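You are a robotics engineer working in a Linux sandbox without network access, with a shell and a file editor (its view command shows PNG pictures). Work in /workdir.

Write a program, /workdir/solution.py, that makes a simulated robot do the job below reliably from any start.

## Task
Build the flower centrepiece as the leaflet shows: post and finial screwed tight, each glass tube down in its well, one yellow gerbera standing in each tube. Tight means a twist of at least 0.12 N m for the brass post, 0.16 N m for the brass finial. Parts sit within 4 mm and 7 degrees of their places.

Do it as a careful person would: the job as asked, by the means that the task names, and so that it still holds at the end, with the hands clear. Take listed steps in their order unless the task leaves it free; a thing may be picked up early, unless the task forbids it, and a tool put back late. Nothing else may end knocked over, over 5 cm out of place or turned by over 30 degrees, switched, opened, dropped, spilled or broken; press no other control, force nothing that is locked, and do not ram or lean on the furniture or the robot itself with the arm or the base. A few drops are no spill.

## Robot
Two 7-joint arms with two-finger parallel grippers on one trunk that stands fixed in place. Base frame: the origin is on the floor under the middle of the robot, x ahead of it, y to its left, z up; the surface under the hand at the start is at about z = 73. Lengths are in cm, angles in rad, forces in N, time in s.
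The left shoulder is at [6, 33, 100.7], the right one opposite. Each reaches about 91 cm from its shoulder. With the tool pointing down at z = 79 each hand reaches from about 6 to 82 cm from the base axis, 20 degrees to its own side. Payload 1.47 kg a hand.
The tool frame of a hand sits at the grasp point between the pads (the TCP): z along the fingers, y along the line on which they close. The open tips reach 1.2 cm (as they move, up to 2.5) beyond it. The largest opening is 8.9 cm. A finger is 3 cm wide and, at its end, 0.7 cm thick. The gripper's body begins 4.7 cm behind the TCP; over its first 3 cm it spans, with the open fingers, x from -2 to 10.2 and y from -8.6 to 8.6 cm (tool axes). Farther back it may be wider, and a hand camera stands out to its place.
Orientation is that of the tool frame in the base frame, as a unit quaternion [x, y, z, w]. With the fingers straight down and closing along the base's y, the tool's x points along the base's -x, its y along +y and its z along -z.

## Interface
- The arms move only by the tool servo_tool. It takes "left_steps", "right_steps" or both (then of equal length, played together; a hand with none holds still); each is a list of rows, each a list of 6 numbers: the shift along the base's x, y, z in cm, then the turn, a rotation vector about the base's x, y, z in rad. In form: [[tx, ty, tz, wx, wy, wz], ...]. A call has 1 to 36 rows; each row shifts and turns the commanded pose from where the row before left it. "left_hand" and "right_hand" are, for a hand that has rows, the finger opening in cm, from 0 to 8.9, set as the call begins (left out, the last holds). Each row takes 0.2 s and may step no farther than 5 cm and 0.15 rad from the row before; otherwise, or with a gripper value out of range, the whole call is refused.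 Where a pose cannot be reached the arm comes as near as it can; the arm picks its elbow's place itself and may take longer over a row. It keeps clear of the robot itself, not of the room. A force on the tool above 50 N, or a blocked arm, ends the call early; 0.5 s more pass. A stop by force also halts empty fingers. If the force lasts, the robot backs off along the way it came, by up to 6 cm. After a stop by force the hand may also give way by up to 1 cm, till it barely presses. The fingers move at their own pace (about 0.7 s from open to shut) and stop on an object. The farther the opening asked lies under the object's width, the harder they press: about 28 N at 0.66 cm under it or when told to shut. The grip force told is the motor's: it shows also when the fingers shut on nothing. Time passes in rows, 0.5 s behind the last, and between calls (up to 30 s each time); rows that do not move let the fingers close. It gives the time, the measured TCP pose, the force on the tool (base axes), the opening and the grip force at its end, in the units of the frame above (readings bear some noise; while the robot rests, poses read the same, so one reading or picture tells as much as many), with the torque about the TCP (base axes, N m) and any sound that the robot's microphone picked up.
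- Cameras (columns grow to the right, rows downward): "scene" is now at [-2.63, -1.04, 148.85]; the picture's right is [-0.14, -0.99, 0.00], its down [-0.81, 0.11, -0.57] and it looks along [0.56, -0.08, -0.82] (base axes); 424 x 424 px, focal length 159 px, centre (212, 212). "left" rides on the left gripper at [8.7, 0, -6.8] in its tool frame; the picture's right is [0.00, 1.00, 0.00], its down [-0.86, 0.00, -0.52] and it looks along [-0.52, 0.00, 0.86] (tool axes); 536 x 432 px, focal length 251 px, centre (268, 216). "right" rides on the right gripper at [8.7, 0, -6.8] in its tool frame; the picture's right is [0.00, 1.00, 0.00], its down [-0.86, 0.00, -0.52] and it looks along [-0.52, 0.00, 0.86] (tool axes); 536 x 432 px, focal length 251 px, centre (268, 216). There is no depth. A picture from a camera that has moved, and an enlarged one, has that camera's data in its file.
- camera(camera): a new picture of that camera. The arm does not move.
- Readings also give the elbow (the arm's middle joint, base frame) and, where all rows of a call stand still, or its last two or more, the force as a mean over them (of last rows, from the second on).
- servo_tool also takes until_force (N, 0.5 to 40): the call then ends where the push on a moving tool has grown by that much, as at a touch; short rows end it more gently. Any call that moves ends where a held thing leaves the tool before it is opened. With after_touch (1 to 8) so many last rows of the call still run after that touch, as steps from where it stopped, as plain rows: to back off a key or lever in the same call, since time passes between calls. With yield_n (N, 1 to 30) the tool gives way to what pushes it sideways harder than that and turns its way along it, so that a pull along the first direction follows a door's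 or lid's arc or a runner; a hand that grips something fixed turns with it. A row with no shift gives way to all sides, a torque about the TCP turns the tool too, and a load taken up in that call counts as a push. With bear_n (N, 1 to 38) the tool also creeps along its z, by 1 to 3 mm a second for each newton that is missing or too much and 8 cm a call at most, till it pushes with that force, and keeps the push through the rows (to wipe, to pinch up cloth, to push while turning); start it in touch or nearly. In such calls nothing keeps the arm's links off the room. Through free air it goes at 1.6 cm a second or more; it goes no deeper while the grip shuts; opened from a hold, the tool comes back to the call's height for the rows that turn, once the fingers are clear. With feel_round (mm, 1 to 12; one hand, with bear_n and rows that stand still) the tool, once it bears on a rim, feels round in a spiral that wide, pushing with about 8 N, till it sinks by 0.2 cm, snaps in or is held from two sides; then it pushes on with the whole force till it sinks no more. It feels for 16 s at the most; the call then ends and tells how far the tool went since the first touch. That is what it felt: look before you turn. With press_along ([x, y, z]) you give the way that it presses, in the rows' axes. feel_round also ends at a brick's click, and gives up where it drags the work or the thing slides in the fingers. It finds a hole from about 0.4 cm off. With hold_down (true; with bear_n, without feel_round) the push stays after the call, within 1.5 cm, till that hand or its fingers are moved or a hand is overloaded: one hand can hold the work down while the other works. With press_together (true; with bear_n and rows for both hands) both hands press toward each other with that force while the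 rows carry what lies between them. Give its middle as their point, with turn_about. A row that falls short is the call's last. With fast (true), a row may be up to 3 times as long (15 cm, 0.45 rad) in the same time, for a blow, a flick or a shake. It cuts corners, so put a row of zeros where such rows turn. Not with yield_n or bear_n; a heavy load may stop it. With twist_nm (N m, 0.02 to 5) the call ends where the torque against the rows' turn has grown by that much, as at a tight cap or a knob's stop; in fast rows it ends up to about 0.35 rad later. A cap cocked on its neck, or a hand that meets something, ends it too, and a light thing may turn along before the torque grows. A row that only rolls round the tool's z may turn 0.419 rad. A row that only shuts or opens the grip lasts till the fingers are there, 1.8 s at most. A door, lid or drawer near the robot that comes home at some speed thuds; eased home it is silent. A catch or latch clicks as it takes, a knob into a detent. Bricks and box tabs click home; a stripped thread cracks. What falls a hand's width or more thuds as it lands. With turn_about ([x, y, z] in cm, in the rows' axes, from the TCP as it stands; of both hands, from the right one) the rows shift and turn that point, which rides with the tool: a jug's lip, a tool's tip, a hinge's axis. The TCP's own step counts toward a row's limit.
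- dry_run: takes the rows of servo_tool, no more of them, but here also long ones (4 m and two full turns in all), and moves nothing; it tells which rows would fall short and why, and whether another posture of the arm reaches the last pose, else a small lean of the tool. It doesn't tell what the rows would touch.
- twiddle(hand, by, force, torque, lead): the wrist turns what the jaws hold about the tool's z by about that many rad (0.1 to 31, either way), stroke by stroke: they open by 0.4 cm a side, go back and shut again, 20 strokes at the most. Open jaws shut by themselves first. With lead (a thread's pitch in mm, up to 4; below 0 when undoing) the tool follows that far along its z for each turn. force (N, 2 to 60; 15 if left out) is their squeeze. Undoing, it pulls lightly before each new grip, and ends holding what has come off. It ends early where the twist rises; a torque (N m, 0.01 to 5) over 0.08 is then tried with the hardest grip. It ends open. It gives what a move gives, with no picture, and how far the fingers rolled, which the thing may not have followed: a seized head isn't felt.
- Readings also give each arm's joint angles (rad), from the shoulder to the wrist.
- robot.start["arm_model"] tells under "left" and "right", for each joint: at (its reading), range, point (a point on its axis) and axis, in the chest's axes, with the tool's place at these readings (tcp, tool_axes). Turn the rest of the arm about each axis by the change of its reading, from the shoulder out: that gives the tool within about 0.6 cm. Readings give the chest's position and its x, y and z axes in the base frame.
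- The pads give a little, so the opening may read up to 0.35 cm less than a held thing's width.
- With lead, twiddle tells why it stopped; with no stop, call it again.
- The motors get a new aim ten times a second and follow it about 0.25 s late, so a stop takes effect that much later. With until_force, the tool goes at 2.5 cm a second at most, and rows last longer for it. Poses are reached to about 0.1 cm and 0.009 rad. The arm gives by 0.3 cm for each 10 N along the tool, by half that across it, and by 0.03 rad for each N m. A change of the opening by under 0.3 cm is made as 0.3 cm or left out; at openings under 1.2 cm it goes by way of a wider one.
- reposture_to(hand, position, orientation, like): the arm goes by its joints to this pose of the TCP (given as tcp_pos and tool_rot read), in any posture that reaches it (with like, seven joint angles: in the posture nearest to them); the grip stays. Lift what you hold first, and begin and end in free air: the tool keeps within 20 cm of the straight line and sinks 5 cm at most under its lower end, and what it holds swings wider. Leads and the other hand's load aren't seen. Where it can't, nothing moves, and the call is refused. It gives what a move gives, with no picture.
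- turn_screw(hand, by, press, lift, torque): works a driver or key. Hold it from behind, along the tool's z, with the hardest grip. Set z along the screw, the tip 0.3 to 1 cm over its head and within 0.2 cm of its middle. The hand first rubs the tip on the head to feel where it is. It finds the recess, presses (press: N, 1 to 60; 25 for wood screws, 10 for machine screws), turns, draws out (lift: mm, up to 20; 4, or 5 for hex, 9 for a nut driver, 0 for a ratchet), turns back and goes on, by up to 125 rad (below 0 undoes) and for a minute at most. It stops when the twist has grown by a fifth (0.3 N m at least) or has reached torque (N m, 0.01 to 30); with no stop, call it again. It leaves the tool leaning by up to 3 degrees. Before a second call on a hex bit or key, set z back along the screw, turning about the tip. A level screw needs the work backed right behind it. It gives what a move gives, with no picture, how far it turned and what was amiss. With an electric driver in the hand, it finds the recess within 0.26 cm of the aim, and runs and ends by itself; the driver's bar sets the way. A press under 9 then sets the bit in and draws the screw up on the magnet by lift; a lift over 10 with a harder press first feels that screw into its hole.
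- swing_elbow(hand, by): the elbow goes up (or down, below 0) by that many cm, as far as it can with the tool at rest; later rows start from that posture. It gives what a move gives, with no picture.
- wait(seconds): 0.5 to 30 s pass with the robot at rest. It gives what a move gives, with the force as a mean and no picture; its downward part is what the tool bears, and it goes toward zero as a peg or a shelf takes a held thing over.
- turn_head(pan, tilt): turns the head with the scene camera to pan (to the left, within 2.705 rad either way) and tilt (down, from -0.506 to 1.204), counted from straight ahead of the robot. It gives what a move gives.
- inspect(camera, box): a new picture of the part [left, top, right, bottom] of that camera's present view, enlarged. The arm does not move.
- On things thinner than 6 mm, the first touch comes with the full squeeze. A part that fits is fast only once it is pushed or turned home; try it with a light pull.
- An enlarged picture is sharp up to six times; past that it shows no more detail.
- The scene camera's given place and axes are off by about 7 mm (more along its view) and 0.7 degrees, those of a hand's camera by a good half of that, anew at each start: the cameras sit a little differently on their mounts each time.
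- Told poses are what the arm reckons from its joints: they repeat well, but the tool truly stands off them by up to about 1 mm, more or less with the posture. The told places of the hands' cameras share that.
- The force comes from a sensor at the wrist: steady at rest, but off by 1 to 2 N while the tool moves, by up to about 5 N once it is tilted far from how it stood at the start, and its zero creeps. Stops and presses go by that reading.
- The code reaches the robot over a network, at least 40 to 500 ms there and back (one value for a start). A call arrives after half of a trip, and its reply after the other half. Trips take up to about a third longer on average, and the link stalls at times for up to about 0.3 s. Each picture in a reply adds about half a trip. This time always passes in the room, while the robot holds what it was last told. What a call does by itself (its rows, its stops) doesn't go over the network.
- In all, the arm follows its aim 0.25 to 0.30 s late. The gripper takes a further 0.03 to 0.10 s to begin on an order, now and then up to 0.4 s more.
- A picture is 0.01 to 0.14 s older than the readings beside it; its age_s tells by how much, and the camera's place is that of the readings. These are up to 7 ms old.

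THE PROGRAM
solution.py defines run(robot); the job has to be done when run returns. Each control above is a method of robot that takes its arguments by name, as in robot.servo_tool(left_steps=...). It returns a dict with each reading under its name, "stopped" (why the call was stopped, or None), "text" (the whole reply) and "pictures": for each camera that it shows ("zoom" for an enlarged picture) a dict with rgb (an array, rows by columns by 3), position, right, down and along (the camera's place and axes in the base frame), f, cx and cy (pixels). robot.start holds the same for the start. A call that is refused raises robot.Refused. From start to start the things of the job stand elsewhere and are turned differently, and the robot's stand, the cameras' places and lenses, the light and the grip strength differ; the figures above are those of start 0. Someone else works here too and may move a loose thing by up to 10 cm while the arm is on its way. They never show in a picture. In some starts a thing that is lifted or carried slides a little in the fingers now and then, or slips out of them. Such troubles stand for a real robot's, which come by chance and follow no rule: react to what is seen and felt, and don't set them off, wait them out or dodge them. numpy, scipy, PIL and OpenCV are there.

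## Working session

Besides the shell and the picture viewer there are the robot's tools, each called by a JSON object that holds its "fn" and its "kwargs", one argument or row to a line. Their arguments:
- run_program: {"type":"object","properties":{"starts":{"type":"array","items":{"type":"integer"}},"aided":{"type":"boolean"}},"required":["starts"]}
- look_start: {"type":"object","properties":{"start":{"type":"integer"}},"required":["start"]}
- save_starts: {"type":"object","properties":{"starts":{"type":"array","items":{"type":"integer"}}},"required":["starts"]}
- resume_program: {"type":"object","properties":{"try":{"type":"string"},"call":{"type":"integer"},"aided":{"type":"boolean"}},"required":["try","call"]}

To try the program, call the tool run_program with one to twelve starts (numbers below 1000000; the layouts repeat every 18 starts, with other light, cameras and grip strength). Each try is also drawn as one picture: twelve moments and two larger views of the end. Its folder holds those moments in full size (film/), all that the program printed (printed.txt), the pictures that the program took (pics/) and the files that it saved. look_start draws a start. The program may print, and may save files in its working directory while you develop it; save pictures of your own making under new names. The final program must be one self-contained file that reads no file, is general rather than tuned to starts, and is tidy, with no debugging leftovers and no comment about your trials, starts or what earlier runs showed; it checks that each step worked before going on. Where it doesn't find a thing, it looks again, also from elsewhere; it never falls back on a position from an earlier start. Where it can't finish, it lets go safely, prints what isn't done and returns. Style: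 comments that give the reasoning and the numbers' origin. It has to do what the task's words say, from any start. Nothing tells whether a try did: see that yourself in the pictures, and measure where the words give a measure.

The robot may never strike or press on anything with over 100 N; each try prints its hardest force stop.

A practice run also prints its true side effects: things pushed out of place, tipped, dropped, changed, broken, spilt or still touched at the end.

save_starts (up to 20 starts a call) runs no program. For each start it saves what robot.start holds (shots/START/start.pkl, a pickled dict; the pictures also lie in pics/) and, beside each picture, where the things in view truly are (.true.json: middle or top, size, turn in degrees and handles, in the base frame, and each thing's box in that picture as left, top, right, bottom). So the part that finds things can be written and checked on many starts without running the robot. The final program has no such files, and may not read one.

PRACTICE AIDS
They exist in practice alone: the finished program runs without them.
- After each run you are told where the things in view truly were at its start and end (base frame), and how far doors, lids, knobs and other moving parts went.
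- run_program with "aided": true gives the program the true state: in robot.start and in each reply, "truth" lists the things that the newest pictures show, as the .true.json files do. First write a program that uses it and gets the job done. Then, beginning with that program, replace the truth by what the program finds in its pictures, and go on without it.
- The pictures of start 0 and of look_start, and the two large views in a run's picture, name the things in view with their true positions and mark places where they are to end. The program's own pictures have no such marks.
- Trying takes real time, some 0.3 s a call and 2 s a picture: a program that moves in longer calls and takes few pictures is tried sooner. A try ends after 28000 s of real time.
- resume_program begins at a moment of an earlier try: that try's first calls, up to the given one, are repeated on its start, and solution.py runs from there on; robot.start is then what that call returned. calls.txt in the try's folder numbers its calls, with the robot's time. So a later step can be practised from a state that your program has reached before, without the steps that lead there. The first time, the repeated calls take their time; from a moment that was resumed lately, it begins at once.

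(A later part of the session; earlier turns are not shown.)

View /workdir/runs/002_start1/pics/000_right.png

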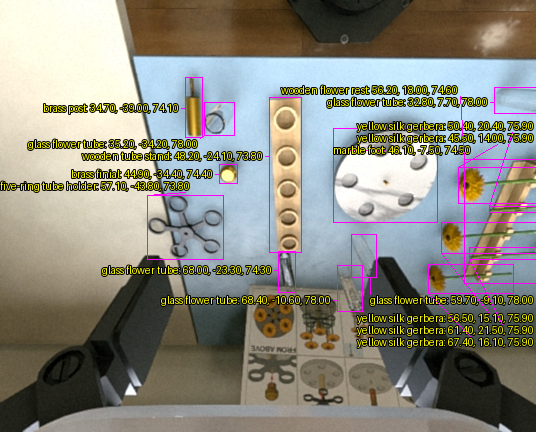

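```bash
cd /workdir; cat > dump.py <<'E'
import json,pickle
for s in range(18):
    seen={}
    for c in ['scene','right','left']:
        for t in json.load(open(f'shots/{s}/pics/000_{c}.true.json'))['things']:
            seen[(t['name'],tuple(t['centre']))]=t
    d=pickle.load(open(f'shots/{s}/start.pkl','rb'))
    print('== start',s,'L',d['left_tcp_pos'],'R',d['right_tcp_pos'],d['head pan, tilt'], 'f',[d['pictures'][c]['f'] for c in ['scene','right','left']], d['chest position'])
    for k,t in sorted(seen.items()):
        print('   ',t['name'][:22].ljust(22),t['centre'],t['size'],'yaw',t['yaw'],'tilt',t['tilt'],t['foot_top_z'], {a:b for a,b in t.items() if a not in('name','centre','size','yaw','tilt','foot_top_z','box')} or '')
E
python3 dump.py
```

```text
== start 0 L [50.97, 9.68, 102.94] R [38.7, -25.42, 106.47] [-0.136, 0.965] f [159.4, 251.3, 251.3] [-0.01, -0.01, 100.7]
    brass finial           [32.7, -39.3, 74.4] [3.0, 3.0, 2.8] yaw 166.0 tilt 0 [73.0, 75.8] 
    brass post             [41.1, -38.1, 74.1] [2.2, 2.2, 8.1] yaw -136.0 tilt 90 [73.0, 75.2] 
    five-ring tube holder  [61.9, -39.1, 73.8] [14.5, 15.0, 1.6] yaw -151.0 tilt 0 [73.0, 74.6] 
    glass flower tube      [33.1, -2.3, 78.0] [2.6, 2.6, 10.0] yaw 4.0 tilt 0 [73.0, 83.0] 
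    glass flower tube      [33.2, -28.6, 78.0] [2.6, 2.6, 10.0] yaw -178.0 tilt 0 [73.0, 83.0] 
    glass flower tube      [36.4, -14.8, 78.0] [2.6, 2.6, 10.0] yaw -39.0 tilt 0 [73.0, 83.0] 
    glass flower tube      [42.0, -30.4, 78.0] [2.6, 2.6, 10.0] yaw -15.0 tilt 0 [73.0, 83.0] 
    glass flower tube      [62.5, -8.7, 78.0] [2.6, 2.6, 10.0] yaw 22.0 tilt 0 [73.0, 83.0] 
    marble foot            [49.5, -6.4, 74.5] [17.0, 17.0, 3.1] yaw 6.0 tilt 0 [73.0, 76.1] 
    wooden flower rest     [54.2, 20.5, 74.6] [4.4, 27.0, 3.3] yaw -102.0 tilt 0 [73.0, 76.3] 
    wooden tube stand      [49.0, -22.8, 73.8] [4.8, 29.6, 1.7] yaw -90.0 tilt 0 [73.0, 74.7] 
    yellow silk gerbera    [42.8, 19.8, 75.9] [5.7, 6.0, 16.4] yaw -86.0 tilt 90 [73.0, 78.7] 
    yellow silk gerbera    [49.4, 24.5, 75.9] [5.7, 6.0, 16.4] yaw 94.0 tilt 90 [73.0, 78.7] 
    yellow silk gerbera    [53.6, 17.5, 75.9] [5.7, 6.0, 16.4] yaw -86.0 tilt 90 [73.0, 78.7] 
    yellow silk gerbera    [60.1, 22.3, 75.9] [5.7, 6.0, 16.4] yaw 94.0 tilt 90 [73.0, 78.7] 
    yellow silk gerbera    [64.3, 15.3, 75.9] [5.7, 6.0, 16.4] yaw -86.0 tilt 90 [73.0, 78.7] 
== start 1 L [44.44, 12.88, 99.29] R [37.12, -27.62, 107.96] [-0.178, 0.96] f [170.3, 251.3, 251.3] [0.01, 0.0, 100.7]
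    brass finial           [44.9, -34.4, 74.4] [3.0, 3.0, 2.8] yaw 103.0 tilt 0 [73.0, 75.8] 
    brass post             [34.7, -39.0, 74.1] [2.2, 2.2, 8.1] yaw 175.0 tilt 90 [73.0, 75.2] 
    five-ring tube holder  [57.1, -43.8, 73.8] [14.5, 15.0, 1.6] yaw -171.0 tilt 0 [73.0, 74.6] 
    glass flower tube      [32.8, 7.7, 78.0] [2.6, 2.6, 10.0] yaw -150.0 tilt 0 [73.0, 83.0] 
    glass flower tube      [35.2, -34.2, 78.0] [2.6, 2.6, 10.0] yaw -126.0 tilt 0 [73.0, 83.0] 
    glass flower tube      [59.7, -9.1, 78.0] [2.6, 2.6, 10.0] yaw 179.0 tilt 0 [73.0, 83.0] 
    glass flower tube      [68.0, -23.3, 74.3] [2.6, 2.6, 10.0] yaw -80.0 tilt 90 [72.7, 75.8] 
    glass flower tube      [68.4, -10.6, 78.0] [2.6, 2.6, 10.0] yaw -103.0 tilt 0 [73.0, 83.0] 
    marble foot            [46.1, -7.5, 74.5] [17.0, 17.0, 3.1] yaw -19.0 tilt 0 [73.0, 76.1] 
    wooden flower rest     [56.2, 18.0, 74.6] [4.4, 27.0, 3.3] yaw -84.0 tilt 0 [73.0, 76.3] 
    wooden tube stand      [48.2, -24.1, 73.8] [4.8, 29.6, 1.7] yaw -86.0 tilt 0 [73.0, 74.7] 
    yellow silk gerbera    [45.5, 14.0, 75.9] [5.7, 6.0, 16.4] yaw -69.0 tilt 90 [73.0, 78.7] 
    yellow silk gerbera    [50.4, 20.4, 75.9] [5.7, 6.0, 16.4] yaw 111.0 tilt 90 [73.0, 78.7] 
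    yellow silk gerbera    [56.5, 15.1, 75.9] [5.7, 6.0, 16.4] yaw -69.0 tilt 90 [73.0, 78.7] 
    yellow silk gerbera    [61.4, 21.5, 75.9] [5.7, 6.0, 16.4] yaw 111.0 tilt 90 [73.0, 78.7] 
    yellow silk gerbera    [67.4, 16.1, 75.9] [5.7, 6.0, 16.4] yaw -69.0 tilt 90 [73.0, 78.7] 
== start 2 L [38.54, -6.99, 107.61] R [44.22, -46.33, 102.46] [-0.325, 0.948] f [219.5, 251.3, 251.3] [-0.01, 0.0, 100.7]
    brass finial           [49.9, -44.3, 74.4] [3.0, 3.0, 2.8] yaw 60.0 tilt 0 [73.0, 75.8] 
    brass post             [34.1, -37.1, 74.1] [2.2, 2.2, 8.1] yaw 137.0 tilt 90 [73.0, 75.2] 
    five-ring tube holder  [63.7, -51.5, 73.8] [14.5, 15.0, 1.6] yaw 2.0 tilt 0 [73.0, 74.6] 
    glass flower tube      [44.7, -54.2, 78.0] [2.6, 2.6, 10.0] yaw -43.0 tilt 0 [73.0, 83.0] 
    glass flower tube      [45.3, -21.0, 78.0] [2.6, 2.6, 10.0] yaw -86.0 tilt 0 [73.0, 83.0] 
    glass flower tube      [51.1, -56.3, 78.0] [2.6, 2.6, 10.0] yaw 137.0 tilt 0 [73.0, 83.0] 
    glass flower tube      [51.5, -50.4, 78.0] [2.6, 2.6, 10.0] yaw -110.0 tilt 0 [73.0, 83.0] 
    glass flower tube      [72.2, -39.6, 78.0] [2.6, 2.6, 10.0] yaw -71.0 tilt 0 [73.0, 83.0] 
    marble foot            [59.4, -22.2, 74.5] [17.0, 17.0, 3.1] yaw -2.0 tilt 0 [73.0, 76.1] 
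    wooden flower rest     [54.3, 3.9, 74.6] [4.4, 27.0, 3.3] yaw -75.0 tilt 0 [73.0, 76.3] 
    wooden tube stand      [54.0, -37.8, 73.8] [4.8, 29.6, 1.7] yaw -90.0 tilt 0 [73.0, 74.7] 
    yellow silk gerbera    [44.4, -1.7, 75.9] [5.7, 6.0, 16.4] yaw -60.0 tilt 90 [73.0, 78.7] 
    yellow silk gerbera    [48.2, 5.4, 75.9] [5.7, 6.0, 16.4] yaw 120.0 tilt 90 [73.0, 78.7] 
    yellow silk gerbera    [55.1, 1.0, 75.9] [5.7, 6.0, 16.4] yaw -60.0 tilt 90 [73.0, 78.7] 
    yellow silk gerbera    [58.9, 8.2, 75.9] [5.7, 6.0, 16.4] yaw 120.0 tilt 90 [73.0, 78.7] 
    yellow silk gerbera    [65.7, 3.8, 75.9] [5.7, 6.0, 16.4] yaw -60.0 tilt 90 [73.0, 78.7] 
== start 3 L [38.0, 9.36, 107.22] R [40.56, -22.3, 107.89] [-0.234, 0.976] f [188.0, 251.3, 251.3] [-0.01, 0.01, 100.7]
    brass finial           [38.6, -35.0, 74.4] [3.0, 3.0, 2.8] yaw 39.0 tilt 0 [73.0, 75.8] 
    brass post             [37.7, -3.9, 74.1] [2.2, 2.2, 8.1] yaw -50.0 tilt 90 [73.0, 75.2] 
    five-ring tube holder  [58.5, -41.3, 73.8] [14.5, 15.0, 1.6] yaw 111.0 tilt 0 [73.0, 74.6] 
    glass flower tube      [32.8, -11.6, 78.0] [2.6, 2.6, 10.0] yaw 35.0 tilt 0 [73.0, 83.0] 
    glass flower tube      [33.6, -18.9, 78.0] [2.6, 2.6, 10.0] yaw 64.0 tilt 0 [73.0, 83.0] 
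    glass flower tube      [43.4, -48.0, 78.0] [2.6, 2.6, 10.0] yaw 150.0 tilt 0 [73.0, 83.0] 
    glass flower tube      [64.0, -20.4, 78.0] [2.6, 2.6, 10.0] yaw 2.0 tilt 0 [73.0, 83.0] 
    glass flower tube      [66.5, -13.7, 78.0] [2.6, 2.6, 10.0] yaw 97.0 tilt 0 [73.0, 83.0] 
    marble foot            [50.3, -12.3, 74.5] [17.0, 17.0, 3.1] yaw 1.0 tilt 0 [73.0, 76.1] 
    wooden flower rest     [46.8, 12.5, 74.6] [4.4, 27.0, 3.3] yaw -95.0 tilt 0 [73.0, 76.3] 
    wooden tube stand      [49.0, -27.8, 73.8] [4.8, 29.6, 1.7] yaw -90.0 tilt 0 [73.0, 74.7] 
    yellow silk gerbera    [35.6, 10.6, 75.9] [5.7, 6.0, 16.4] yaw -80.0 tilt 90 [73.0, 78.7] 
    yellow silk gerbera    [41.6, 16.0, 75.9] [5.7, 6.0, 16.4] yaw 100.0 tilt 90 [73.0, 78.7] 
    yellow silk gerbera    [46.5, 9.6, 75.9] [5.7, 6.0, 16.4] yaw -80.0 tilt 90 [73.0, 78.7] 
    yellow silk gerbera    [52.5, 15.0, 75.9] [5.7, 6.0, 16.4] yaw 100.0 tilt 90 [73.0, 78.7] 
    yellow silk gerbera    [57.5, 8.6, 75.9] [5.7, 6.0, 16.4] yaw -80.0 tilt 90 [73.0, 78.7] 
== start 4 L [51.83, 3.2, 97.47] R [47.35, -32.5, 102.64] [-0.168, 1.03] f [186.7, 251.3, 251.3] [0.02, 0.0, 100.69]
    brass finial           [35.9, -34.7, 74.4] [3.0, 3.0, 2.8] yaw 145.0 tilt 0 [73.0, 75.8] 
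    brass post             [42.0, -43.6, 74.1] [2.2, 2.2, 8.1] yaw 98.0 tilt 90 [73.0, 75.2] 
    five-ring tube holder  [53.0, -47.0, 73.8] [14.5, 15.0, 1.6] yaw 177.0 tilt 0 [73.0, 74.6] 
    glass flower tube      [33.9, -19.8, 78.0] [2.6, 2.6, 10.0] yaw -137.0 tilt 0 [73.0, 83.0] 
    glass flower tube      [34.5, -41.2, 78.0] [2.6, 2.6, 10.0] yaw 87.0 tilt 0 [73.0, 83.0] 
    glass flower tube      [35.3, -5.3, 78.0] [2.6, 2.6, 10.0] yaw -81.0 tilt 0 [73.0, 83.0] 
    glass flower tube      [61.3, -8.3, 78.0] [2.6, 2.6, 10.0] yaw 72.0 tilt 0 [73.0, 83.0] 
    glass flower tube      [69.9, -46.3, 78.0] [2.6, 2.6, 10.0] yaw 21.0 tilt 0 [73.0, 83.0] 
    marble foot            [48.4, -12.7, 74.5] [17.0, 17.0, 3.1] yaw -7.0 tilt 0 [73.0, 76.1] 
    wooden flower rest     [45.1, 13.8, 74.6] [4.4, 27.0, 3.3] yaw -86.0 tilt 0 [73.0, 76.3] 
    wooden tube stand      [49.0, -27.8, 73.8] [4.8, 29.6, 1.7] yaw -90.0 tilt 0 [73.0, 74.7] 
    yellow silk gerbera    [34.4, 10.0, 75.9] [5.7, 6.0, 16.4] yaw -70.0 tilt 90 [73.0, 78.7] 
    yellow silk gerbera    [39.4, 16.4, 75.9] [5.7, 6.0, 16.4] yaw 110.0 tilt 90 [73.0, 78.7] 
    yellow silk gerbera    [45.3, 10.9, 75.9] [5.7, 6.0, 16.4] yaw -70.0 tilt 90 [73.0, 78.7] 
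    yellow silk gerbera    [50.4, 17.2, 75.9] [5.7, 6.0, 16.4] yaw 110.0 tilt 90 [73.0, 78.7] 
    yellow silk gerbera    [56.3, 11.7, 75.9] [5.7, 6.0, 16.4] yaw -70.0 tilt 90 [73.0, 78.7] 
== start 5 L [37.74, 10.45, 107.48] R [41.1, -21.31, 107.98] [-0.127, 0.895] f [200.8, 251.3, 251.3] [0.0, 0.0, 100.71]
    brass finial           [43.4, -41.7, 74.4] [3.0, 3.0, 2.8] yaw 56.0 tilt 0 [73.0, 75.8] 
    brass post             [41.2, -32.4, 74.1] [2.2, 2.2, 8.1] yaw -38.0 tilt 90 [73.0, 75.2] 
    five-ring tube holder  [63.0, -36.9, 73.8] [14.5, 15.0, 1.6] yaw 80.0 tilt 0 [73.0, 74.6] 
    glass flower tube      [35.4, -39.4, 78.0] [2.6, 2.6, 10.0] yaw -115.0 tilt 0 [73.0, 83.0] 
    glass flower tube      [49.5, -30.8, 78.0] [2.6, 2.6, 10.0] yaw 22.0 tilt 0 [73.0, 83.0] 
    glass flower tube      [69.1, -12.6, 78.0] [2.6, 2.6, 10.0] yaw 140.0 tilt 0 [73.0, 83.0] 
    glass flower tube      [69.6, 1.9, 78.0] [2.6, 2.6, 10.0] yaw 82.0 tilt 0 [73.0, 83.0] 
    glass flower tube      [71.6, -19.1, 78.0] [2.6, 2.6, 10.0] yaw -109.0 tilt 0 [73.0, 83.0] 
    marble foot            [54.7, -6.8, 74.5] [17.0, 17.0, 3.1] yaw -95.0 tilt 0 [73.0, 76.1] 
    wooden flower rest     [55.0, 20.1, 74.6] [4.4, 27.0, 3.3] yaw -90.0 tilt 0 [73.0, 76.3] 
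    wooden tube stand      [54.0, -22.8, 73.8] [4.8, 29.6, 1.7] yaw -90.0 tilt 0 [73.0, 74.7] 
    yellow silk gerbera    [44.1, 17.1, 75.9] [5.7, 6.0, 16.4] yaw -74.0 tilt 90 [73.0, 78.7] 
    yellow silk gerbera    [49.5, 23.1, 75.9] [5.7, 6.0, 16.4] yaw 106.0 tilt 90 [73.0, 78.7] 
    yellow silk gerbera    [55.1, 17.2, 75.9] [5.7, 6.0, 16.4] yaw -74.0 tilt 90 [73.0, 78.7] 
    yellow silk gerbera    [60.5, 23.2, 75.9] [5.7, 6.0, 16.4] yaw 106.0 tilt 90 [73.0, 78.7] 
    yellow silk gerbera    [66.1, 17.2, 75.9] [5.7, 6.0, 16.4] yaw -74.0 tilt 90 [73.0, 78.7] 
== start 6 L [46.24, 1.96, 105.3] R [43.47, -47.09, 103.01] [-0.145, 0.963] f [214.3, 251.3, 251.3] [-0.02, 0.02, 100.69]
    brass finial           [39.2, -35.9, 74.4] [3.0, 3.0, 2.8] yaw -91.0 tilt 0 [73.0, 75.8] 
    brass post             [40.9, -44.6, 74.1] [2.2, 2.2, 8.1] yaw 119.0 tilt 90 [73.0, 75.2] 
    five-ring tube holder  [64.6, -36.6, 73.8] [14.5, 15.0, 1.6] yaw 166.0 tilt 0 [73.0, 74.6] 
    glass flower tube      [31.8, -28.7, 78.0] [2.6, 2.6, 10.0] yaw -107.0 tilt 0 [73.0, 83.0] 
    glass flower tube      [33.8, -39.0, 78.0] [2.6, 2.6, 10.0] yaw -178.0 tilt 0 [73.0, 83.0] 
    glass flower tube      [34.1, -0.8, 78.0] [2.6, 2.6, 10.0] yaw 141.0 tilt 0 [73.0, 83.0] 
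    glass flower tube      [37.0, -16.3, 78.0] [2.6, 2.6, 10.0] yaw 123.0 tilt 0 [73.0, 83.0] 
    glass flower tube      [51.0, -34.3, 78.0] [2.6, 2.6, 10.0] yaw -80.0 tilt 0 [73.0, 83.0] 
    marble foot            [50.4, -9.0, 74.5] [17.0, 17.0, 3.1] yaw -8.0 tilt 0 [73.0, 76.1] 
    wooden flower rest     [45.9, 20.3, 74.6] [4.4, 27.0, 3.3] yaw -83.0 tilt 0 [73.0, 76.3] 
    wooden tube stand      [49.0, -22.8, 73.8] [4.8, 29.6, 1.7] yaw -90.0 tilt 0 [73.0, 74.7] 
    yellow silk gerbera    [35.3, 16.0, 75.9] [5.7, 6.0, 16.4] yaw -68.0 tilt 90 [73.0, 78.7] 
    yellow silk gerbera    [40.1, 22.6, 75.9] [5.7, 6.0, 16.4] yaw 112.0 tilt 90 [73.0, 78.7] 
    yellow silk gerbera    [46.2, 17.3, 75.9] [5.7, 6.0, 16.4] yaw -68.0 tilt 90 [73.0, 78.7] 
    yellow silk gerbera    [51.0, 23.9, 75.9] [5.7, 6.0, 16.4] yaw 112.0 tilt 90 [73.0, 78.7] 
    yellow silk gerbera    [57.2, 18.6, 75.9] [5.7, 6.0, 16.4] yaw -68.0 tilt 90 [73.0, 78.7] 
== start 7 L [45.96, -5.42, 100.34] R [35.78, -53.8, 106.49] [-0.358, 0.909] f [158.8, 251.3, 251.3] [0.0, -0.0, 100.7]
    brass finial           [35.9, -43.2, 74.4] [3.0, 3.0, 2.8] yaw -30.0 tilt 0 [73.0, 75.8] 
    brass post             [52.8, -54.0, 74.1] [2.2, 2.2, 8.1] yaw -165.0 tilt 90 [73.0, 75.2] 
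    five-ring tube holder  [68.9, -53.8, 73.8] [14.5, 15.0, 1.6] yaw -3.0 tilt 0 [73.0, 74.6] 
    glass flower tube      [38.9, -19.8, 78.0] [2.6, 2.6, 10.0] yaw -11.0 tilt 0 [73.0, 83.0] 
    glass flower tube      [40.2, -30.5, 78.0] [2.6, 2.6, 10.0] yaw 16.0 tilt 0 [73.0, 83.0] 
    glass flower tube      [42.3, -54.7, 78.0] [2.6, 2.6, 10.0] yaw -106.0 tilt 0 [73.0, 83.0] 
    glass flower tube      [57.7, -43.1, 78.5] [2.6, 2.6, 10.0] yaw -75.0 tilt 0 [73.5, 83.5] 
    glass flower tube      [69.3, -30.0, 78.0] [2.6, 2.6, 10.0] yaw 41.0 tilt 0 [73.0, 83.0] 
    marble foot            [55.7, -22.4, 74.5] [17.0, 17.0, 3.1] yaw 7.0 tilt 0 [73.0, 76.1] 
    wooden flower rest     [58.1, 3.4, 74.6] [4.4, 27.0, 3.3] yaw -97.0 tilt 0 [73.0, 76.3] 
    wooden tube stand      [54.7, -40.7, 73.8] [4.8, 29.6, 1.7] yaw -95.0 tilt 0 [73.0, 74.7] 
    yellow silk gerbera    [46.8, 1.8, 75.9] [5.7, 6.0, 16.4] yaw -81.0 tilt 90 [73.0, 78.7] 
    yellow silk gerbera    [53.0, 7.0, 75.9] [5.7, 6.0, 16.4] yaw 99.0 tilt 90 [73.0, 78.7] 
    yellow silk gerbera    [57.7, 0.4, 75.9] [5.7, 6.0, 16.4] yaw -81.0 tilt 90 [73.0, 78.7] 
    yellow silk gerbera    [63.9, 5.7, 75.9] [5.7, 6.0, 16.4] yaw 99.0 tilt 90 [73.0, 78.7] 
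    yellow silk gerbera    [68.6, -0.9, 75.9] [5.7, 6.0, 16.4] yaw -81.0 tilt 90 [73.0, 78.7] 
== start 8 L [46.28, 0.13, 98.29] R [37.11, -41.12, 107.85] [-0.284, 0.918] f [174.5, 251.3, 251.3] [-0.01, 0.0, 100.71]
    brass finial           [42.8, -45.2, 74.4] [3.0, 3.0, 2.8] yaw 174.0 tilt 0 [73.0, 75.8] 
    brass post             [33.7, -36.8, 74.1] [2.2, 2.2, 8.1] yaw 176.0 tilt 90 [73.0, 75.2] 
    five-ring tube holder  [66.8, -46.0, 73.8] [14.5, 15.0, 1.6] yaw 172.0 tilt 0 [73.0, 74.6] 
    glass flower tube      [35.6, -52.0, 78.0] [2.6, 2.6, 10.0] yaw -133.0 tilt 0 [73.0, 83.0] 
    glass flower tube      [37.3, -41.7, 78.0] [2.6, 2.6, 10.0] yaw -35.0 tilt 0 [73.0, 83.0] 
    glass flower tube      [41.6, -19.9, 78.0] [2.6, 2.6, 10.0] yaw -53.0 tilt 0 [73.0, 83.0] 
    glass flower tube      [51.1, -43.2, 78.0] [2.6, 2.6, 10.0] yaw -9.0 tilt 0 [73.0, 83.0] 
    glass flower tube      [70.9, -11.7, 78.0] [2.6, 2.6, 10.0] yaw -166.0 tilt 0 [73.0, 83.0] 
    marble foot            [58.4, -15.7, 74.5] [17.0, 17.0, 3.1] yaw -1.0 tilt 0 [73.0, 76.1] 
    wooden flower rest     [53.7, 6.0, 74.6] [4.4, 27.0, 3.3] yaw -83.0 tilt 0 [73.0, 76.3] 
    wooden tube stand      [54.0, -32.8, 73.8] [4.8, 29.6, 1.7] yaw -90.0 tilt 0 [73.0, 74.7] 
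    yellow silk gerbera    [43.1, 1.6, 75.9] [5.7, 6.0, 16.4] yaw -67.0 tilt 90 [73.0, 78.7] 
    yellow silk gerbera    [47.8, 8.2, 75.9] [5.7, 6.0, 16.4] yaw 113.0 tilt 90 [73.0, 78.7] 
    yellow silk gerbera    [54.0, 3.0, 75.9] [5.7, 6.0, 16.4] yaw -67.0 tilt 90 [73.0, 78.7] 
    yellow silk gerbera    [58.7, 9.6, 75.9] [5.7, 6.0, 16.4] yaw 113.0 tilt 90 [73.0, 78.7] 
    yellow silk gerbera    [64.9, 4.4, 75.9] [5.7, 6.0, 16.4] yaw -67.0 tilt 90 [73.0, 78.7] 
== start 9 L [53.46, -1.62, 99.38] R [45.66, -41.58, 104.73] [-0.271, 0.846] f [205.1, 251.3, 251.3] [-0.02, 0.01, 100.72]
    brass finial           [35.2, -18.9, 74.4] [3.0, 3.0, 2.8] yaw 159.0 tilt 0 [73.0, 75.8] 
    brass post             [45.0, -38.3, 74.1] [2.2, 2.2, 8.1] yaw 167.0 tilt 90 [73.0, 75.2] 
    centrepiece leaflet    [80.8, -6.9, 86.3] [42.0, 19.3, 26.5] yaw -94.0 tilt 0 [73.0, 99.5] 
    five-ring tube holder  [48.6, -51.9, 73.8] [14.5, 15.0, 1.6] yaw -136.0 tilt 0 [73.0, 74.6] 
    glass flower tube      [31.3, -28.3, 78.0] [2.6, 2.6, 10.0] yaw -19.0 tilt 0 [73.0, 83.0] 
    glass flower tube      [32.3, -34.8, 78.0] [2.6, 2.6, 10.0] yaw -95.0 tilt 0 [73.0, 83.0] 
    glass flower tube      [36.0, -4.2, 78.0] [2.6, 2.6, 10.0] yaw 47.0 tilt 0 [73.0, 83.0] 
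    glass flower tube      [49.4, -32.3, 78.0] [2.6, 2.6, 10.0] yaw -3.0 tilt 0 [73.0, 83.0] 
    glass flower tube      [65.0, -19.2, 78.0] [2.6, 2.6, 10.0] yaw 127.0 tilt 0 [73.0, 83.0] 
    marble foot            [52.4, -12.6, 74.5] [17.0, 17.0, 3.1] yaw 95.0 tilt 0 [73.0, 76.1] 
    wooden flower rest     [50.5, 14.6, 74.6] [4.4, 27.0, 3.3] yaw -102.0 tilt 0 [73.0, 76.3] 
    yellow silk gerbera    [39.1, 14.0, 75.9] [5.7, 6.0, 16.4] yaw -87.0 tilt 90 [73.0, 78.7] 
    yellow silk gerbera    [45.7, 18.6, 75.9] [5.7, 6.0, 16.4] yaw 93.0 tilt 90 [73.0, 78.7] 
    yellow silk gerbera    [49.8, 11.6, 75.9] [5.7, 6.0, 16.4] yaw -87.0 tilt 90 [73.0, 78.7] 
    yellow silk gerbera    [56.5, 16.3, 75.9] [5.7, 6.0, 16.4] yaw 93.0 tilt 90 [73.0, 78.7] 
    yellow silk gerbera    [60.6, 9.3, 75.9] [5.7, 6.0, 16.4] yaw -87.0 tilt 90 [73.0, 78.7] 
== start 10 L [46.06, -4.75, 98.31] R [42.98, -47.51, 106.46] [-0.326, 0.932] f [195.2, 251.3, 251.3] [-0.01, -0.0, 100.71]
    brass finial           [32.4, -46.3, 74.4] [3.0, 3.0, 2.8] yaw -172.0 tilt 0 [73.0, 75.8] 
    brass post             [37.9, -43.8, 74.1] [2.2, 2.2, 8.1] yaw 106.0 tilt 90 [73.0, 75.2] 
    five-ring tube holder  [56.1, -56.9, 73.8] [14.5, 15.0, 1.6] yaw -76.0 tilt 0 [73.0, 74.6] 
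    glass flower tube      [32.4, -53.2, 78.0] [2.6, 2.6, 10.0] yaw 170.0 tilt 0 [73.0, 83.0] 
    glass flower tube      [36.1, -24.8, 74.3] [2.6, 2.6, 10.0] yaw 179.0 tilt 90 [72.5, 76.1] 
    glass flower tube      [45.5, -39.0, 78.0] [2.6, 2.6, 10.0] yaw -131.0 tilt 0 [73.0, 83.0] 
    glass flower tube      [60.8, -25.2, 78.0] [2.6, 2.6, 10.0] yaw 72.0 tilt 0 [73.0, 83.0] 
    glass flower tube      [64.9, -19.4, 78.0] [2.6, 2.6, 10.0] yaw 166.0 tilt 0 [73.0, 83.0] 
    marble foot            [47.5, -19.1, 74.5] [17.0, 17.0, 3.1] yaw -8.0 tilt 0 [73.0, 76.1] 
    wooden flower rest     [53.8, 9.0, 74.6] [4.4, 27.0, 3.3] yaw -78.0 tilt 0 [73.0, 76.3] 
    wooden tube stand      [49.0, -32.8, 73.8] [4.8, 29.6, 1.7] yaw -90.0 tilt 0 [73.0, 74.7] 
    yellow silk gerbera    [43.7, 3.9, 75.9] [5.7, 6.0, 16.4] yaw -63.0 tilt 90 [73.0, 78.7] 
    yellow silk gerbera    [47.9, 10.8, 75.9] [5.7, 6.0, 16.4] yaw 117.0 tilt 90 [73.0, 78.7] 
    yellow silk gerbera    [54.4, 6.1, 75.9] [5.7, 6.0, 16.4] yaw -63.0 tilt 90 [73.0, 78.7] 
    yellow silk gerbera    [58.6, 13.0, 75.9] [5.7, 6.0, 16.4] yaw 117.0 tilt 90 [73.0, 78.7] 
    yellow silk gerbera    [65.2, 8.3, 75.9] [5.7, 6.0, 16.4] yaw -63.0 tilt 90 [73.0, 78.7] 
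== start 11 L [38.49, 7.01, 105.58] R [43.71, -40.69, 99.7] [-0.161, 0.885] f [202.4, 251.3, 251.3] [-0.0, 0.0, 100.68]
    brass finial           [42.8, -45.5, 74.4] [3.0, 3.0, 2.8] yaw -36.0 tilt 0 [73.0, 75.8] 
    brass post             [46.1, -36.5, 74.1] [2.2, 2.2, 8.1] yaw -68.0 tilt 90 [73.0, 75.2] 
    five-ring tube holder  [76.5, -49.7, 73.8] [14.5, 15.0, 1.6] yaw -120.0 tilt 0 [73.0, 74.6] 
    glass flower tube      [44.0, -7.9, 78.0] [2.6, 2.6, 10.0] yaw -145.0 tilt 0 [73.0, 83.0] 
    glass flower tube      [58.1, -34.9, 78.0] [2.6, 2.6, 10.0] yaw 120.0 tilt 0 [73.0, 83.0] 
    glass flower tube      [63.7, -34.4, 78.0] [2.6, 2.6, 10.0] yaw -64.0 tilt 0 [73.0, 83.0] 
    glass flower tube      [70.6, -17.2, 78.0] [2.6, 2.6, 10.0] yaw 20.0 tilt 0 [73.0, 83.0] 
    glass flower tube      [76.4, -6.2, 78.0] [2.6, 2.6, 10.0] yaw 24.0 tilt 0 [73.0, 83.0] 
    marble foot            [58.5, -13.7, 74.5] [17.0, 17.0, 3.1] yaw 2.0 tilt 0 [73.0, 76.1] 
    wooden flower rest     [60.4, 12.7, 74.6] [4.4, 27.0, 3.3] yaw -96.0 tilt 0 [73.0, 76.3] 
    wooden tube stand      [59.0, -27.8, 73.8] [4.8, 29.6, 1.7] yaw -90.0 tilt 0 [73.0, 74.7] 
    yellow silk gerbera    [49.1, 10.8, 75.9] [5.7, 6.0, 16.4] yaw -80.0 tilt 90 [73.0, 78.7] 
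    yellow silk gerbera    [55.2, 16.2, 75.9] [5.7, 6.0, 16.4] yaw 100.0 tilt 90 [73.0, 78.7] 
    yellow silk gerbera    [60.1, 9.7, 75.9] [5.7, 6.0, 16.4] yaw -80.0 tilt 90 [73.0, 78.7] 
    yellow silk gerbera    [66.1, 15.1, 75.9] [5.7, 6.0, 16.4] yaw 100.0 tilt 90 [73.0, 78.7] 
    yellow silk gerbera    [71.0, 8.6, 75.9] [5.7, 6.0, 16.4] yaw -80.0 tilt 90 [73.0, 78.7] 
== start 12 L [45.81, 6.48, 99.1] R [24.15, -68.68, 97.26] [-0.171, 1.072] f [170.6, 251.3, 251.3] [-0.02, 0.01, 100.7]
    brass finial           [33.2, -33.4, 74.4] [3.0, 3.0, 2.8] yaw -36.0 tilt 0 [73.0, 75.8] 
    brass post             [44.4, -41.0, 74.1] [2.2, 2.2, 8.1] yaw -159.0 tilt 90 [73.0, 75.2] 
    five-ring tube holder  [66.9, -48.9, 73.8] [14.5, 15.0, 1.6] yaw -118.0 tilt 0 [73.0, 74.6] 
    glass flower tube      [40.6, -15.9, 78.0] [2.6, 2.6, 10.0] yaw -60.0 tilt 0 [73.0, 83.0] 
    glass flower tube      [40.9, -11.0, 78.0] [2.6, 2.6, 10.0] yaw -55.0 tilt 0 [73.0, 83.0] 
    glass flower tube      [41.7, -21.2, 78.0] [2.6, 2.6, 10.0] yaw -75.0 tilt 0 [73.0, 83.0] 
    glass flower tube      [45.4, -48.7, 78.0] [2.6, 2.6, 10.0] yaw -45.0 tilt 0 [73.0, 83.0] 
    glass flower tube      [48.4, -19.3, 78.0] [2.6, 2.6, 10.0] yaw -168.0 tilt 0 [73.0, 83.0] 
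    marble foot            [61.6, -17.4, 74.5] [17.0, 17.0, 3.1] yaw -94.0 tilt 0 [73.0, 76.1] 
    spacer tube            [28.0, -90.0, 75.7] [2.4, 2.3, 5.5] yaw -180.0 tilt 0 [73.0, 78.5] 
    wooden flower rest     [52.4, 6.4, 74.6] [4.4, 27.0, 3.3] yaw -78.0 tilt 0 [73.0, 76.3] 
    yellow silk gerbera    [42.2, 1.3, 75.9] [5.7, 6.0, 16.4] yaw -63.0 tilt 90 [73.0, 78.7] 
    yellow silk gerbera    [46.4, 8.2, 75.9] [5.7, 6.0, 16.4] yaw 117.0 tilt 90 [73.0, 78.7] 
    yellow silk gerbera    [53.0, 3.5, 75.9] [5.7, 6.0, 16.4] yaw -63.0 tilt 90 [73.0, 78.7] 
    yellow silk gerbera    [57.2, 10.5, 75.9] [5.7, 6.0, 16.4] yaw 117.0 tilt 90 [73.0, 78.7] 
    yellow silk gerbera    [63.8, 5.8, 75.9] [5.7, 6.0, 16.4] yaw -63.0 tilt 90 [73.0, 78.7] 
== start 13 L [46.09, -4.29, 101.5] R [37.31, -38.2, 107.21] [-0.248, 0.967] f [204.4, 251.3, 251.3] [0.01, -0.0, 100.68]
    brass finial           [29.3, -45.1, 74.4] [3.0, 3.0, 2.8] yaw -38.0 tilt 0 [73.0, 75.8] 
    brass post             [38.4, -44.7, 74.1] [2.2, 2.2, 8.1] yaw 2.0 tilt 90 [73.0, 75.2] 
    five-ring tube holder  [51.5, -45.7, 73.8] [14.5, 15.0, 1.6] yaw -1.0 tilt 0 [73.0, 74.6] 
    glass flower tube      [29.3, -38.7, 78.0] [2.6, 2.6, 10.0] yaw 167.0 tilt 0 [73.0, 83.0] 
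    glass flower tube      [29.3, -7.3, 78.0] [2.6, 2.6, 10.0] yaw 18.0 tilt 0 [73.0, 83.0] 
    glass flower tube      [32.1, -16.8, 78.0] [2.6, 2.6, 10.0] yaw 76.0 tilt 0 [73.0, 83.0] 
    glass flower tube      [38.4, -39.0, 78.0] [2.6, 2.6, 10.0] yaw -143.0 tilt 0 [73.0, 83.0] 
    glass flower tube      [63.5, -22.8, 78.0] [2.6, 2.6, 10.0] yaw 104.0 tilt 0 [73.0, 83.0] 
    marble foot            [45.5, -19.5, 74.5] [17.0, 17.0, 3.1] yaw 3.0 tilt 0 [73.0, 76.1] 
    wooden flower rest     [47.5, 10.5, 74.6] [4.4, 27.0, 3.3] yaw -86.0 tilt 0 [73.0, 76.3] 
    wooden tube stand      [44.0, -32.8, 73.8] [4.8, 29.6, 1.7] yaw -90.0 tilt 0 [73.0, 74.7] 
    yellow silk gerbera    [36.8, 6.7, 75.9] [5.7, 6.0, 16.4] yaw -70.0 tilt 90 [73.0, 78.7] 
    yellow silk gerbera    [41.8, 13.0, 75.9] [5.7, 6.0, 16.4] yaw 110.0 tilt 90 [73.0, 78.7] 
    yellow silk gerbera    [47.8, 7.5, 75.9] [5.7, 6.0, 16.4] yaw -70.0 tilt 90 [73.0, 78.7] 
    yellow silk gerbera    [52.8, 13.8, 75.9] [5.7, 6.0, 16.4] yaw 110.0 tilt 90 [73.0, 78.7] 
    yellow silk gerbera    [58.7, 8.3, 75.9] [5.7, 6.0, 16.4] yaw -70.0 tilt 90 [73.0, 78.7] 
== start 14 L [39.03, 2.98, 107.97] R [37.73, -26.75, 107.09] [-0.166, 0.934] f [172.7, 251.3, 251.3] [0.0, -0.0, 100.7]
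    brass finial           [44.2, -32.9, 74.4] [3.0, 3.0, 2.8] yaw -163.0 tilt 0 [73.0, 75.8] 
    brass post             [36.4, -32.0, 74.1] [2.2, 2.2, 8.1] yaw 162.0 tilt 90 [73.0, 75.2] 
    five-ring tube holder  [65.4, -46.5, 73.8] [14.5, 15.0, 1.6] yaw -177.0 tilt 0 [73.0, 74.6] 
    glass flower tube      [41.6, -41.9, 78.0] [2.6, 2.6, 10.0] yaw 22.0 tilt 0 [73.0, 83.0] 
    glass flower tube      [49.4, -39.4, 78.0] [2.6, 2.6, 10.0] yaw 89.0 tilt 0 [73.0, 83.0] 
    glass flower tube      [58.7, -31.9, 78.0] [2.6, 2.6, 10.0] yaw -163.0 tilt 0 [73.0, 83.0] 
    glass flower tube      [70.1, -13.7, 78.0] [2.6, 2.6, 10.0] yaw 180.0 tilt 0 [73.0, 83.0] 
    glass flower tube      [72.5, -8.4, 78.0] [2.6, 2.6, 10.0] yaw -9.0 tilt 0 [73.0, 83.0] 
    marble foot            [51.2, -7.3, 74.5] [17.0, 17.0, 3.1] yaw 11.0 tilt 0 [73.0, 76.1] 
    wooden flower rest     [55.6, 18.7, 74.6] [4.4, 27.0, 3.3] yaw -79.0 tilt 0 [73.0, 76.3] 
    wooden tube stand      [54.0, -22.8, 73.8] [4.8, 29.6, 1.7] yaw -90.0 tilt 0 [73.0, 74.7] 
    yellow silk gerbera    [45.4, 13.6, 75.9] [5.7, 6.0, 16.4] yaw -63.0 tilt 90 [73.0, 78.7] 
    yellow silk gerbera    [49.6, 20.5, 75.9] [5.7, 6.0, 16.4] yaw 117.0 tilt 90 [73.0, 78.7] 
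    yellow silk gerbera    [56.2, 15.8, 75.9] [5.7, 6.0, 16.4] yaw -63.0 tilt 90 [73.0, 78.7] 
    yellow silk gerbera    [60.4, 22.7, 75.9] [5.7, 6.0, 16.4] yaw 117.0 tilt 90 [73.0, 78.7] 
    yellow silk gerbera    [67.0, 18.0, 75.9] [5.7, 6.0, 16.4] yaw -63.0 tilt 90 [73.0, 78.7] 
== start 15 L [45.66, -7.42, 100.86] R [46.0, -47.55, 98.01] [-0.309, 0.939] f [174.8, 251.3, 251.3] [0.01, -0.0, 100.7]
    brass finial           [40.0, -59.2, 74.4] [3.0, 3.0, 2.8] yaw -82.0 tilt 0 [73.0, 75.8] 
    brass post             [56.8, -44.5, 74.1] [2.2, 2.2, 8.1] yaw 180.0 tilt 90 [73.0, 75.2] 
    five-ring tube holder  [53.0, -60.4, 73.8] [14.5, 15.0, 1.6] yaw 175.0 tilt 0 [73.0, 74.6] 
    glass flower tube      [32.3, -54.1, 78.0] [2.6, 2.6, 10.0] yaw -66.0 tilt 0 [73.0, 83.0] 
    glass flower tube      [59.0, -23.1, 78.0] [2.6, 2.6, 10.0] yaw -60.0 tilt 0 [73.0, 83.0] 
    glass flower tube      [61.7, -10.6, 78.0] [2.6, 2.6, 10.0] yaw 92.0 tilt 0 [73.0, 83.0] 
    glass flower tube      [67.2, -30.0, 78.0] [2.6, 2.6, 10.0] yaw -135.0 tilt 0 [73.0, 83.0] 
    glass flower tube      [68.6, -42.3, 78.0] [2.6, 2.6, 10.0] yaw 114.0 tilt 0 [73.0, 83.0] 
    marble foot            [43.1, -21.2, 74.5] [17.0, 17.0, 3.1] yaw 1.0 tilt 0 [73.0, 76.1] 
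    wooden flower rest     [46.3, 5.1, 74.6] [4.4, 27.0, 3.3] yaw -73.0 tilt 0 [73.0, 76.3] 
    wooden tube stand      [49.0, -37.8, 73.8] [4.8, 29.6, 1.7] yaw -90.0 tilt 0 [73.0, 74.7] 
    yellow silk gerbera    [36.7, -1.0, 75.9] [5.7, 6.0, 16.4] yaw -57.0 tilt 90 [73.0, 78.7] 
    yellow silk gerbera    [40.2, 6.3, 75.9] [5.7, 6.0, 16.4] yaw 123.0 tilt 90 [73.0, 78.7] 
    yellow silk gerbera    [47.2, 2.3, 75.9] [5.7, 6.0, 16.4] yaw -57.0 tilt 90 [73.0, 78.7] 
    yellow silk gerbera    [50.7, 9.6, 75.9] [5.7, 6.0, 16.4] yaw 123.0 tilt 90 [73.0, 78.7] 
    yellow silk gerbera    [57.7, 5.5, 75.9] [5.7, 6.0, 16.4] yaw -57.0 tilt 90 [73.0, 78.7] 
== start 16 L [46.25, 1.58, 103.14] R [42.61, -32.23, 102.63] [-0.194, 0.939] f [184.5, 251.3, 251.3] [-0.01, 0.01, 100.69]
    brass finial           [33.8, -13.5, 74.4] [3.0, 3.0, 2.8] yaw 47.0 tilt 0 [73.0, 75.8] 
    brass post             [43.7, -46.8, 74.1] [2.2, 2.2, 8.1] yaw -37.0 tilt 90 [73.0, 75.2] 
    five-ring tube holder  [59.6, -41.3, 73.8] [14.5, 15.0, 1.6] yaw -7.0 tilt 0 [73.0, 74.6] 
    glass flower tube      [34.5, -2.9, 78.0] [2.6, 2.6, 10.0] yaw 128.0 tilt 0 [73.0, 83.0] 
    glass flower tube      [36.6, -41.8, 78.0] [2.6, 2.6, 10.0] yaw -24.0 tilt 0 [73.0, 83.0] 
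    glass flower tube      [66.0, -26.9, 78.0] [2.6, 2.6, 10.0] yaw 38.0 tilt 0 [73.0, 83.0] 
    glass flower tube      [66.5, -17.5, 78.0] [2.6, 2.6, 10.0] yaw 24.0 tilt 0 [73.0, 83.0] 
    glass flower tube      [67.2, -7.1, 78.0] [2.6, 2.6, 10.0] yaw -9.0 tilt 0 [73.0, 83.0] 
    marble foot            [52.0, -13.7, 74.5] [17.0, 17.0, 3.1] yaw -9.0 tilt 0 [73.0, 76.1] 
    wooden flower rest     [54.2, 13.1, 74.6] [4.4, 27.0, 3.3] yaw -90.0 tilt 0 [73.0, 76.3] 
    wooden tube stand      [49.0, -27.8, 73.8] [4.8, 29.6, 1.7] yaw -90.0 tilt 0 [73.0, 74.7] 
    yellow silk gerbera    [43.2, 10.1, 75.9] [5.7, 6.0, 16.4] yaw -74.0 tilt 90 [73.0, 78.7] 
    yellow silk gerbera    [48.7, 16.1, 75.9] [5.7, 6.0, 16.4] yaw 106.0 tilt 90 [73.0, 78.7] 
    yellow silk gerbera    [54.2, 10.1, 75.9] [5.7, 6.0, 16.4] yaw -74.0 tilt 90 [73.0, 78.7] 
    yellow silk gerbera    [59.7, 16.1, 75.9] [5.7, 6.0, 16.4] yaw 106.0 tilt 90 [73.0, 78.7] 
    yellow silk gerbera    [65.2, 10.1, 75.9] [5.7, 6.0, 16.4] yaw -74.0 tilt 90 [73.0, 78.7] 
== start 17 L [38.54, 6.96, 106.2] R [47.54, -42.2, 100.2] [-0.164, 0.948] f [201.2, 251.3, 251.3] [-0.01, 0.01, 100.7]
    brass finial           [40.4, -30.2, 74.4] [3.0, 3.0, 2.8] yaw 134.0 tilt 0 [73.0, 75.8] 
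    brass post             [41.1, -20.2, 74.1] [2.2, 2.2, 8.1] yaw -170.0 tilt 90 [73.0, 75.2] 
    five-ring tube holder  [60.0, -44.4, 73.8] [14.5, 15.0, 1.6] yaw 133.0 tilt 0 [73.0, 74.6] 
    glass flower tube      [42.8, -38.1, 78.0] [2.6, 2.6, 10.0] yaw 67.0 tilt 0 [73.0, 83.0] 
    glass flower tube      [44.1, -7.7, 78.0] [2.6, 2.6, 10.0] yaw 134.0 tilt 0 [73.0, 83.0] 
    glass flower tube      [45.6, -14.8, 78.0] [2.6, 2.6, 10.0] yaw 134.0 tilt 0 [73.0, 83.0] 
    glass flower tube      [74.0, -5.6, 78.0] [2.6, 2.6, 10.0] yaw 86.0 tilt 0 [73.0, 83.0] 
    glass flower tube      [74.2, -37.7, 78.0] [2.6, 2.6, 10.0] yaw 137.0 tilt 0 [73.0, 83.0] 
    marble foot            [60.1, -14.0, 74.5] [17.0, 17.0, 3.1] yaw 10.0 tilt 0 [73.0, 76.1] 
    wooden flower rest     [54.7, 13.4, 74.6] [4.4, 27.0, 3.3] yaw -87.0 tilt 0 [73.0, 76.3] 
    wooden tube stand      [59.0, -27.8, 73.8] [4.8, 29.6, 1.7] yaw -90.0 tilt 0 [73.0, 74.7] 
    yellow silk gerbera    [43.9, 9.9, 75.9] [5.7, 6.0, 16.4] yaw -72.0 tilt 90 [73.0, 78.7] 
    yellow silk gerbera    [49.1, 16.1, 75.9] [5.7, 6.0, 16.4] yaw 108.0 tilt 90 [73.0, 78.7] 
    yellow silk gerbera    [54.9, 10.4, 75.9] [5.7, 6.0, 16.4] yaw -72.0 tilt 90 [73.0, 78.7] 
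    yellow silk gerbera    [60.1, 16.6, 75.9] [5.7, 6.0, 16.4] yaw 108.0 tilt 90 [73.0, 78.7] 
    yellow silk gerbera    [65.9, 11.0, 75.9] [5.7, 6.0, 16.4] yaw -72.0 tilt 90 [73.0, 78.7] 
```

```bash
cd /workdir; mkdir -p view; cat > mont.py <<'E'
import sys,cv2,numpy as np
def mont(files,out,cols=3,scale=1.0,labels=None):
    ims=[cv2.imread(f) if isinstance(f,str) else f for f in files]
    if scale!=1: ims=[cv2.resize(i,None,fx=scale,fy=scale,interpolation=cv2.INTER_AREA if scale<1 else cv2.INTER_CUBIC) for i in ims]
    h=max(i.shape[0] for i in ims); w=max(i.shape[1] for i in ims)
    rows=(len(ims)+cols-1)//cols
    M=np.zeros((rows*h,cols*w,3),np.uint8)
    for k,i in enumerate(ims):
        i=i.copy()
        lab=labels[k] if labels else (files[k][-28:] if isinstance(files[k],str) else str(k))
        cv2.putText(i,lab,(3,12),0,0.4,(0,0,255),1)
        M[k//cols*h:k//cols*h+i.shape[0],k%cols*w:k%cols*w+i.shape[1]]=i
    cv2.imwrite(out,M)
if __name__=='__main__':
    mont(sys.argv[4:],sys.argv[1],int(sys.argv[2]),float(sys.argv[3]))
E
python3 mont.py view/a.png 3 1 shots/{0,1,2,3,4,5,6,7,8}/pics/000_right.png; python3 mont.py view/b.png 3 1 shots/{9,10,11,12,13,14,15,16,17}/pics/000_right.png;  python3 mont.py view/c.png 4 1 shots/{1,2,3,5,7,9,10,11,12,13,15,17}/pics/000_scene.png
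```

```text
(no output)
```

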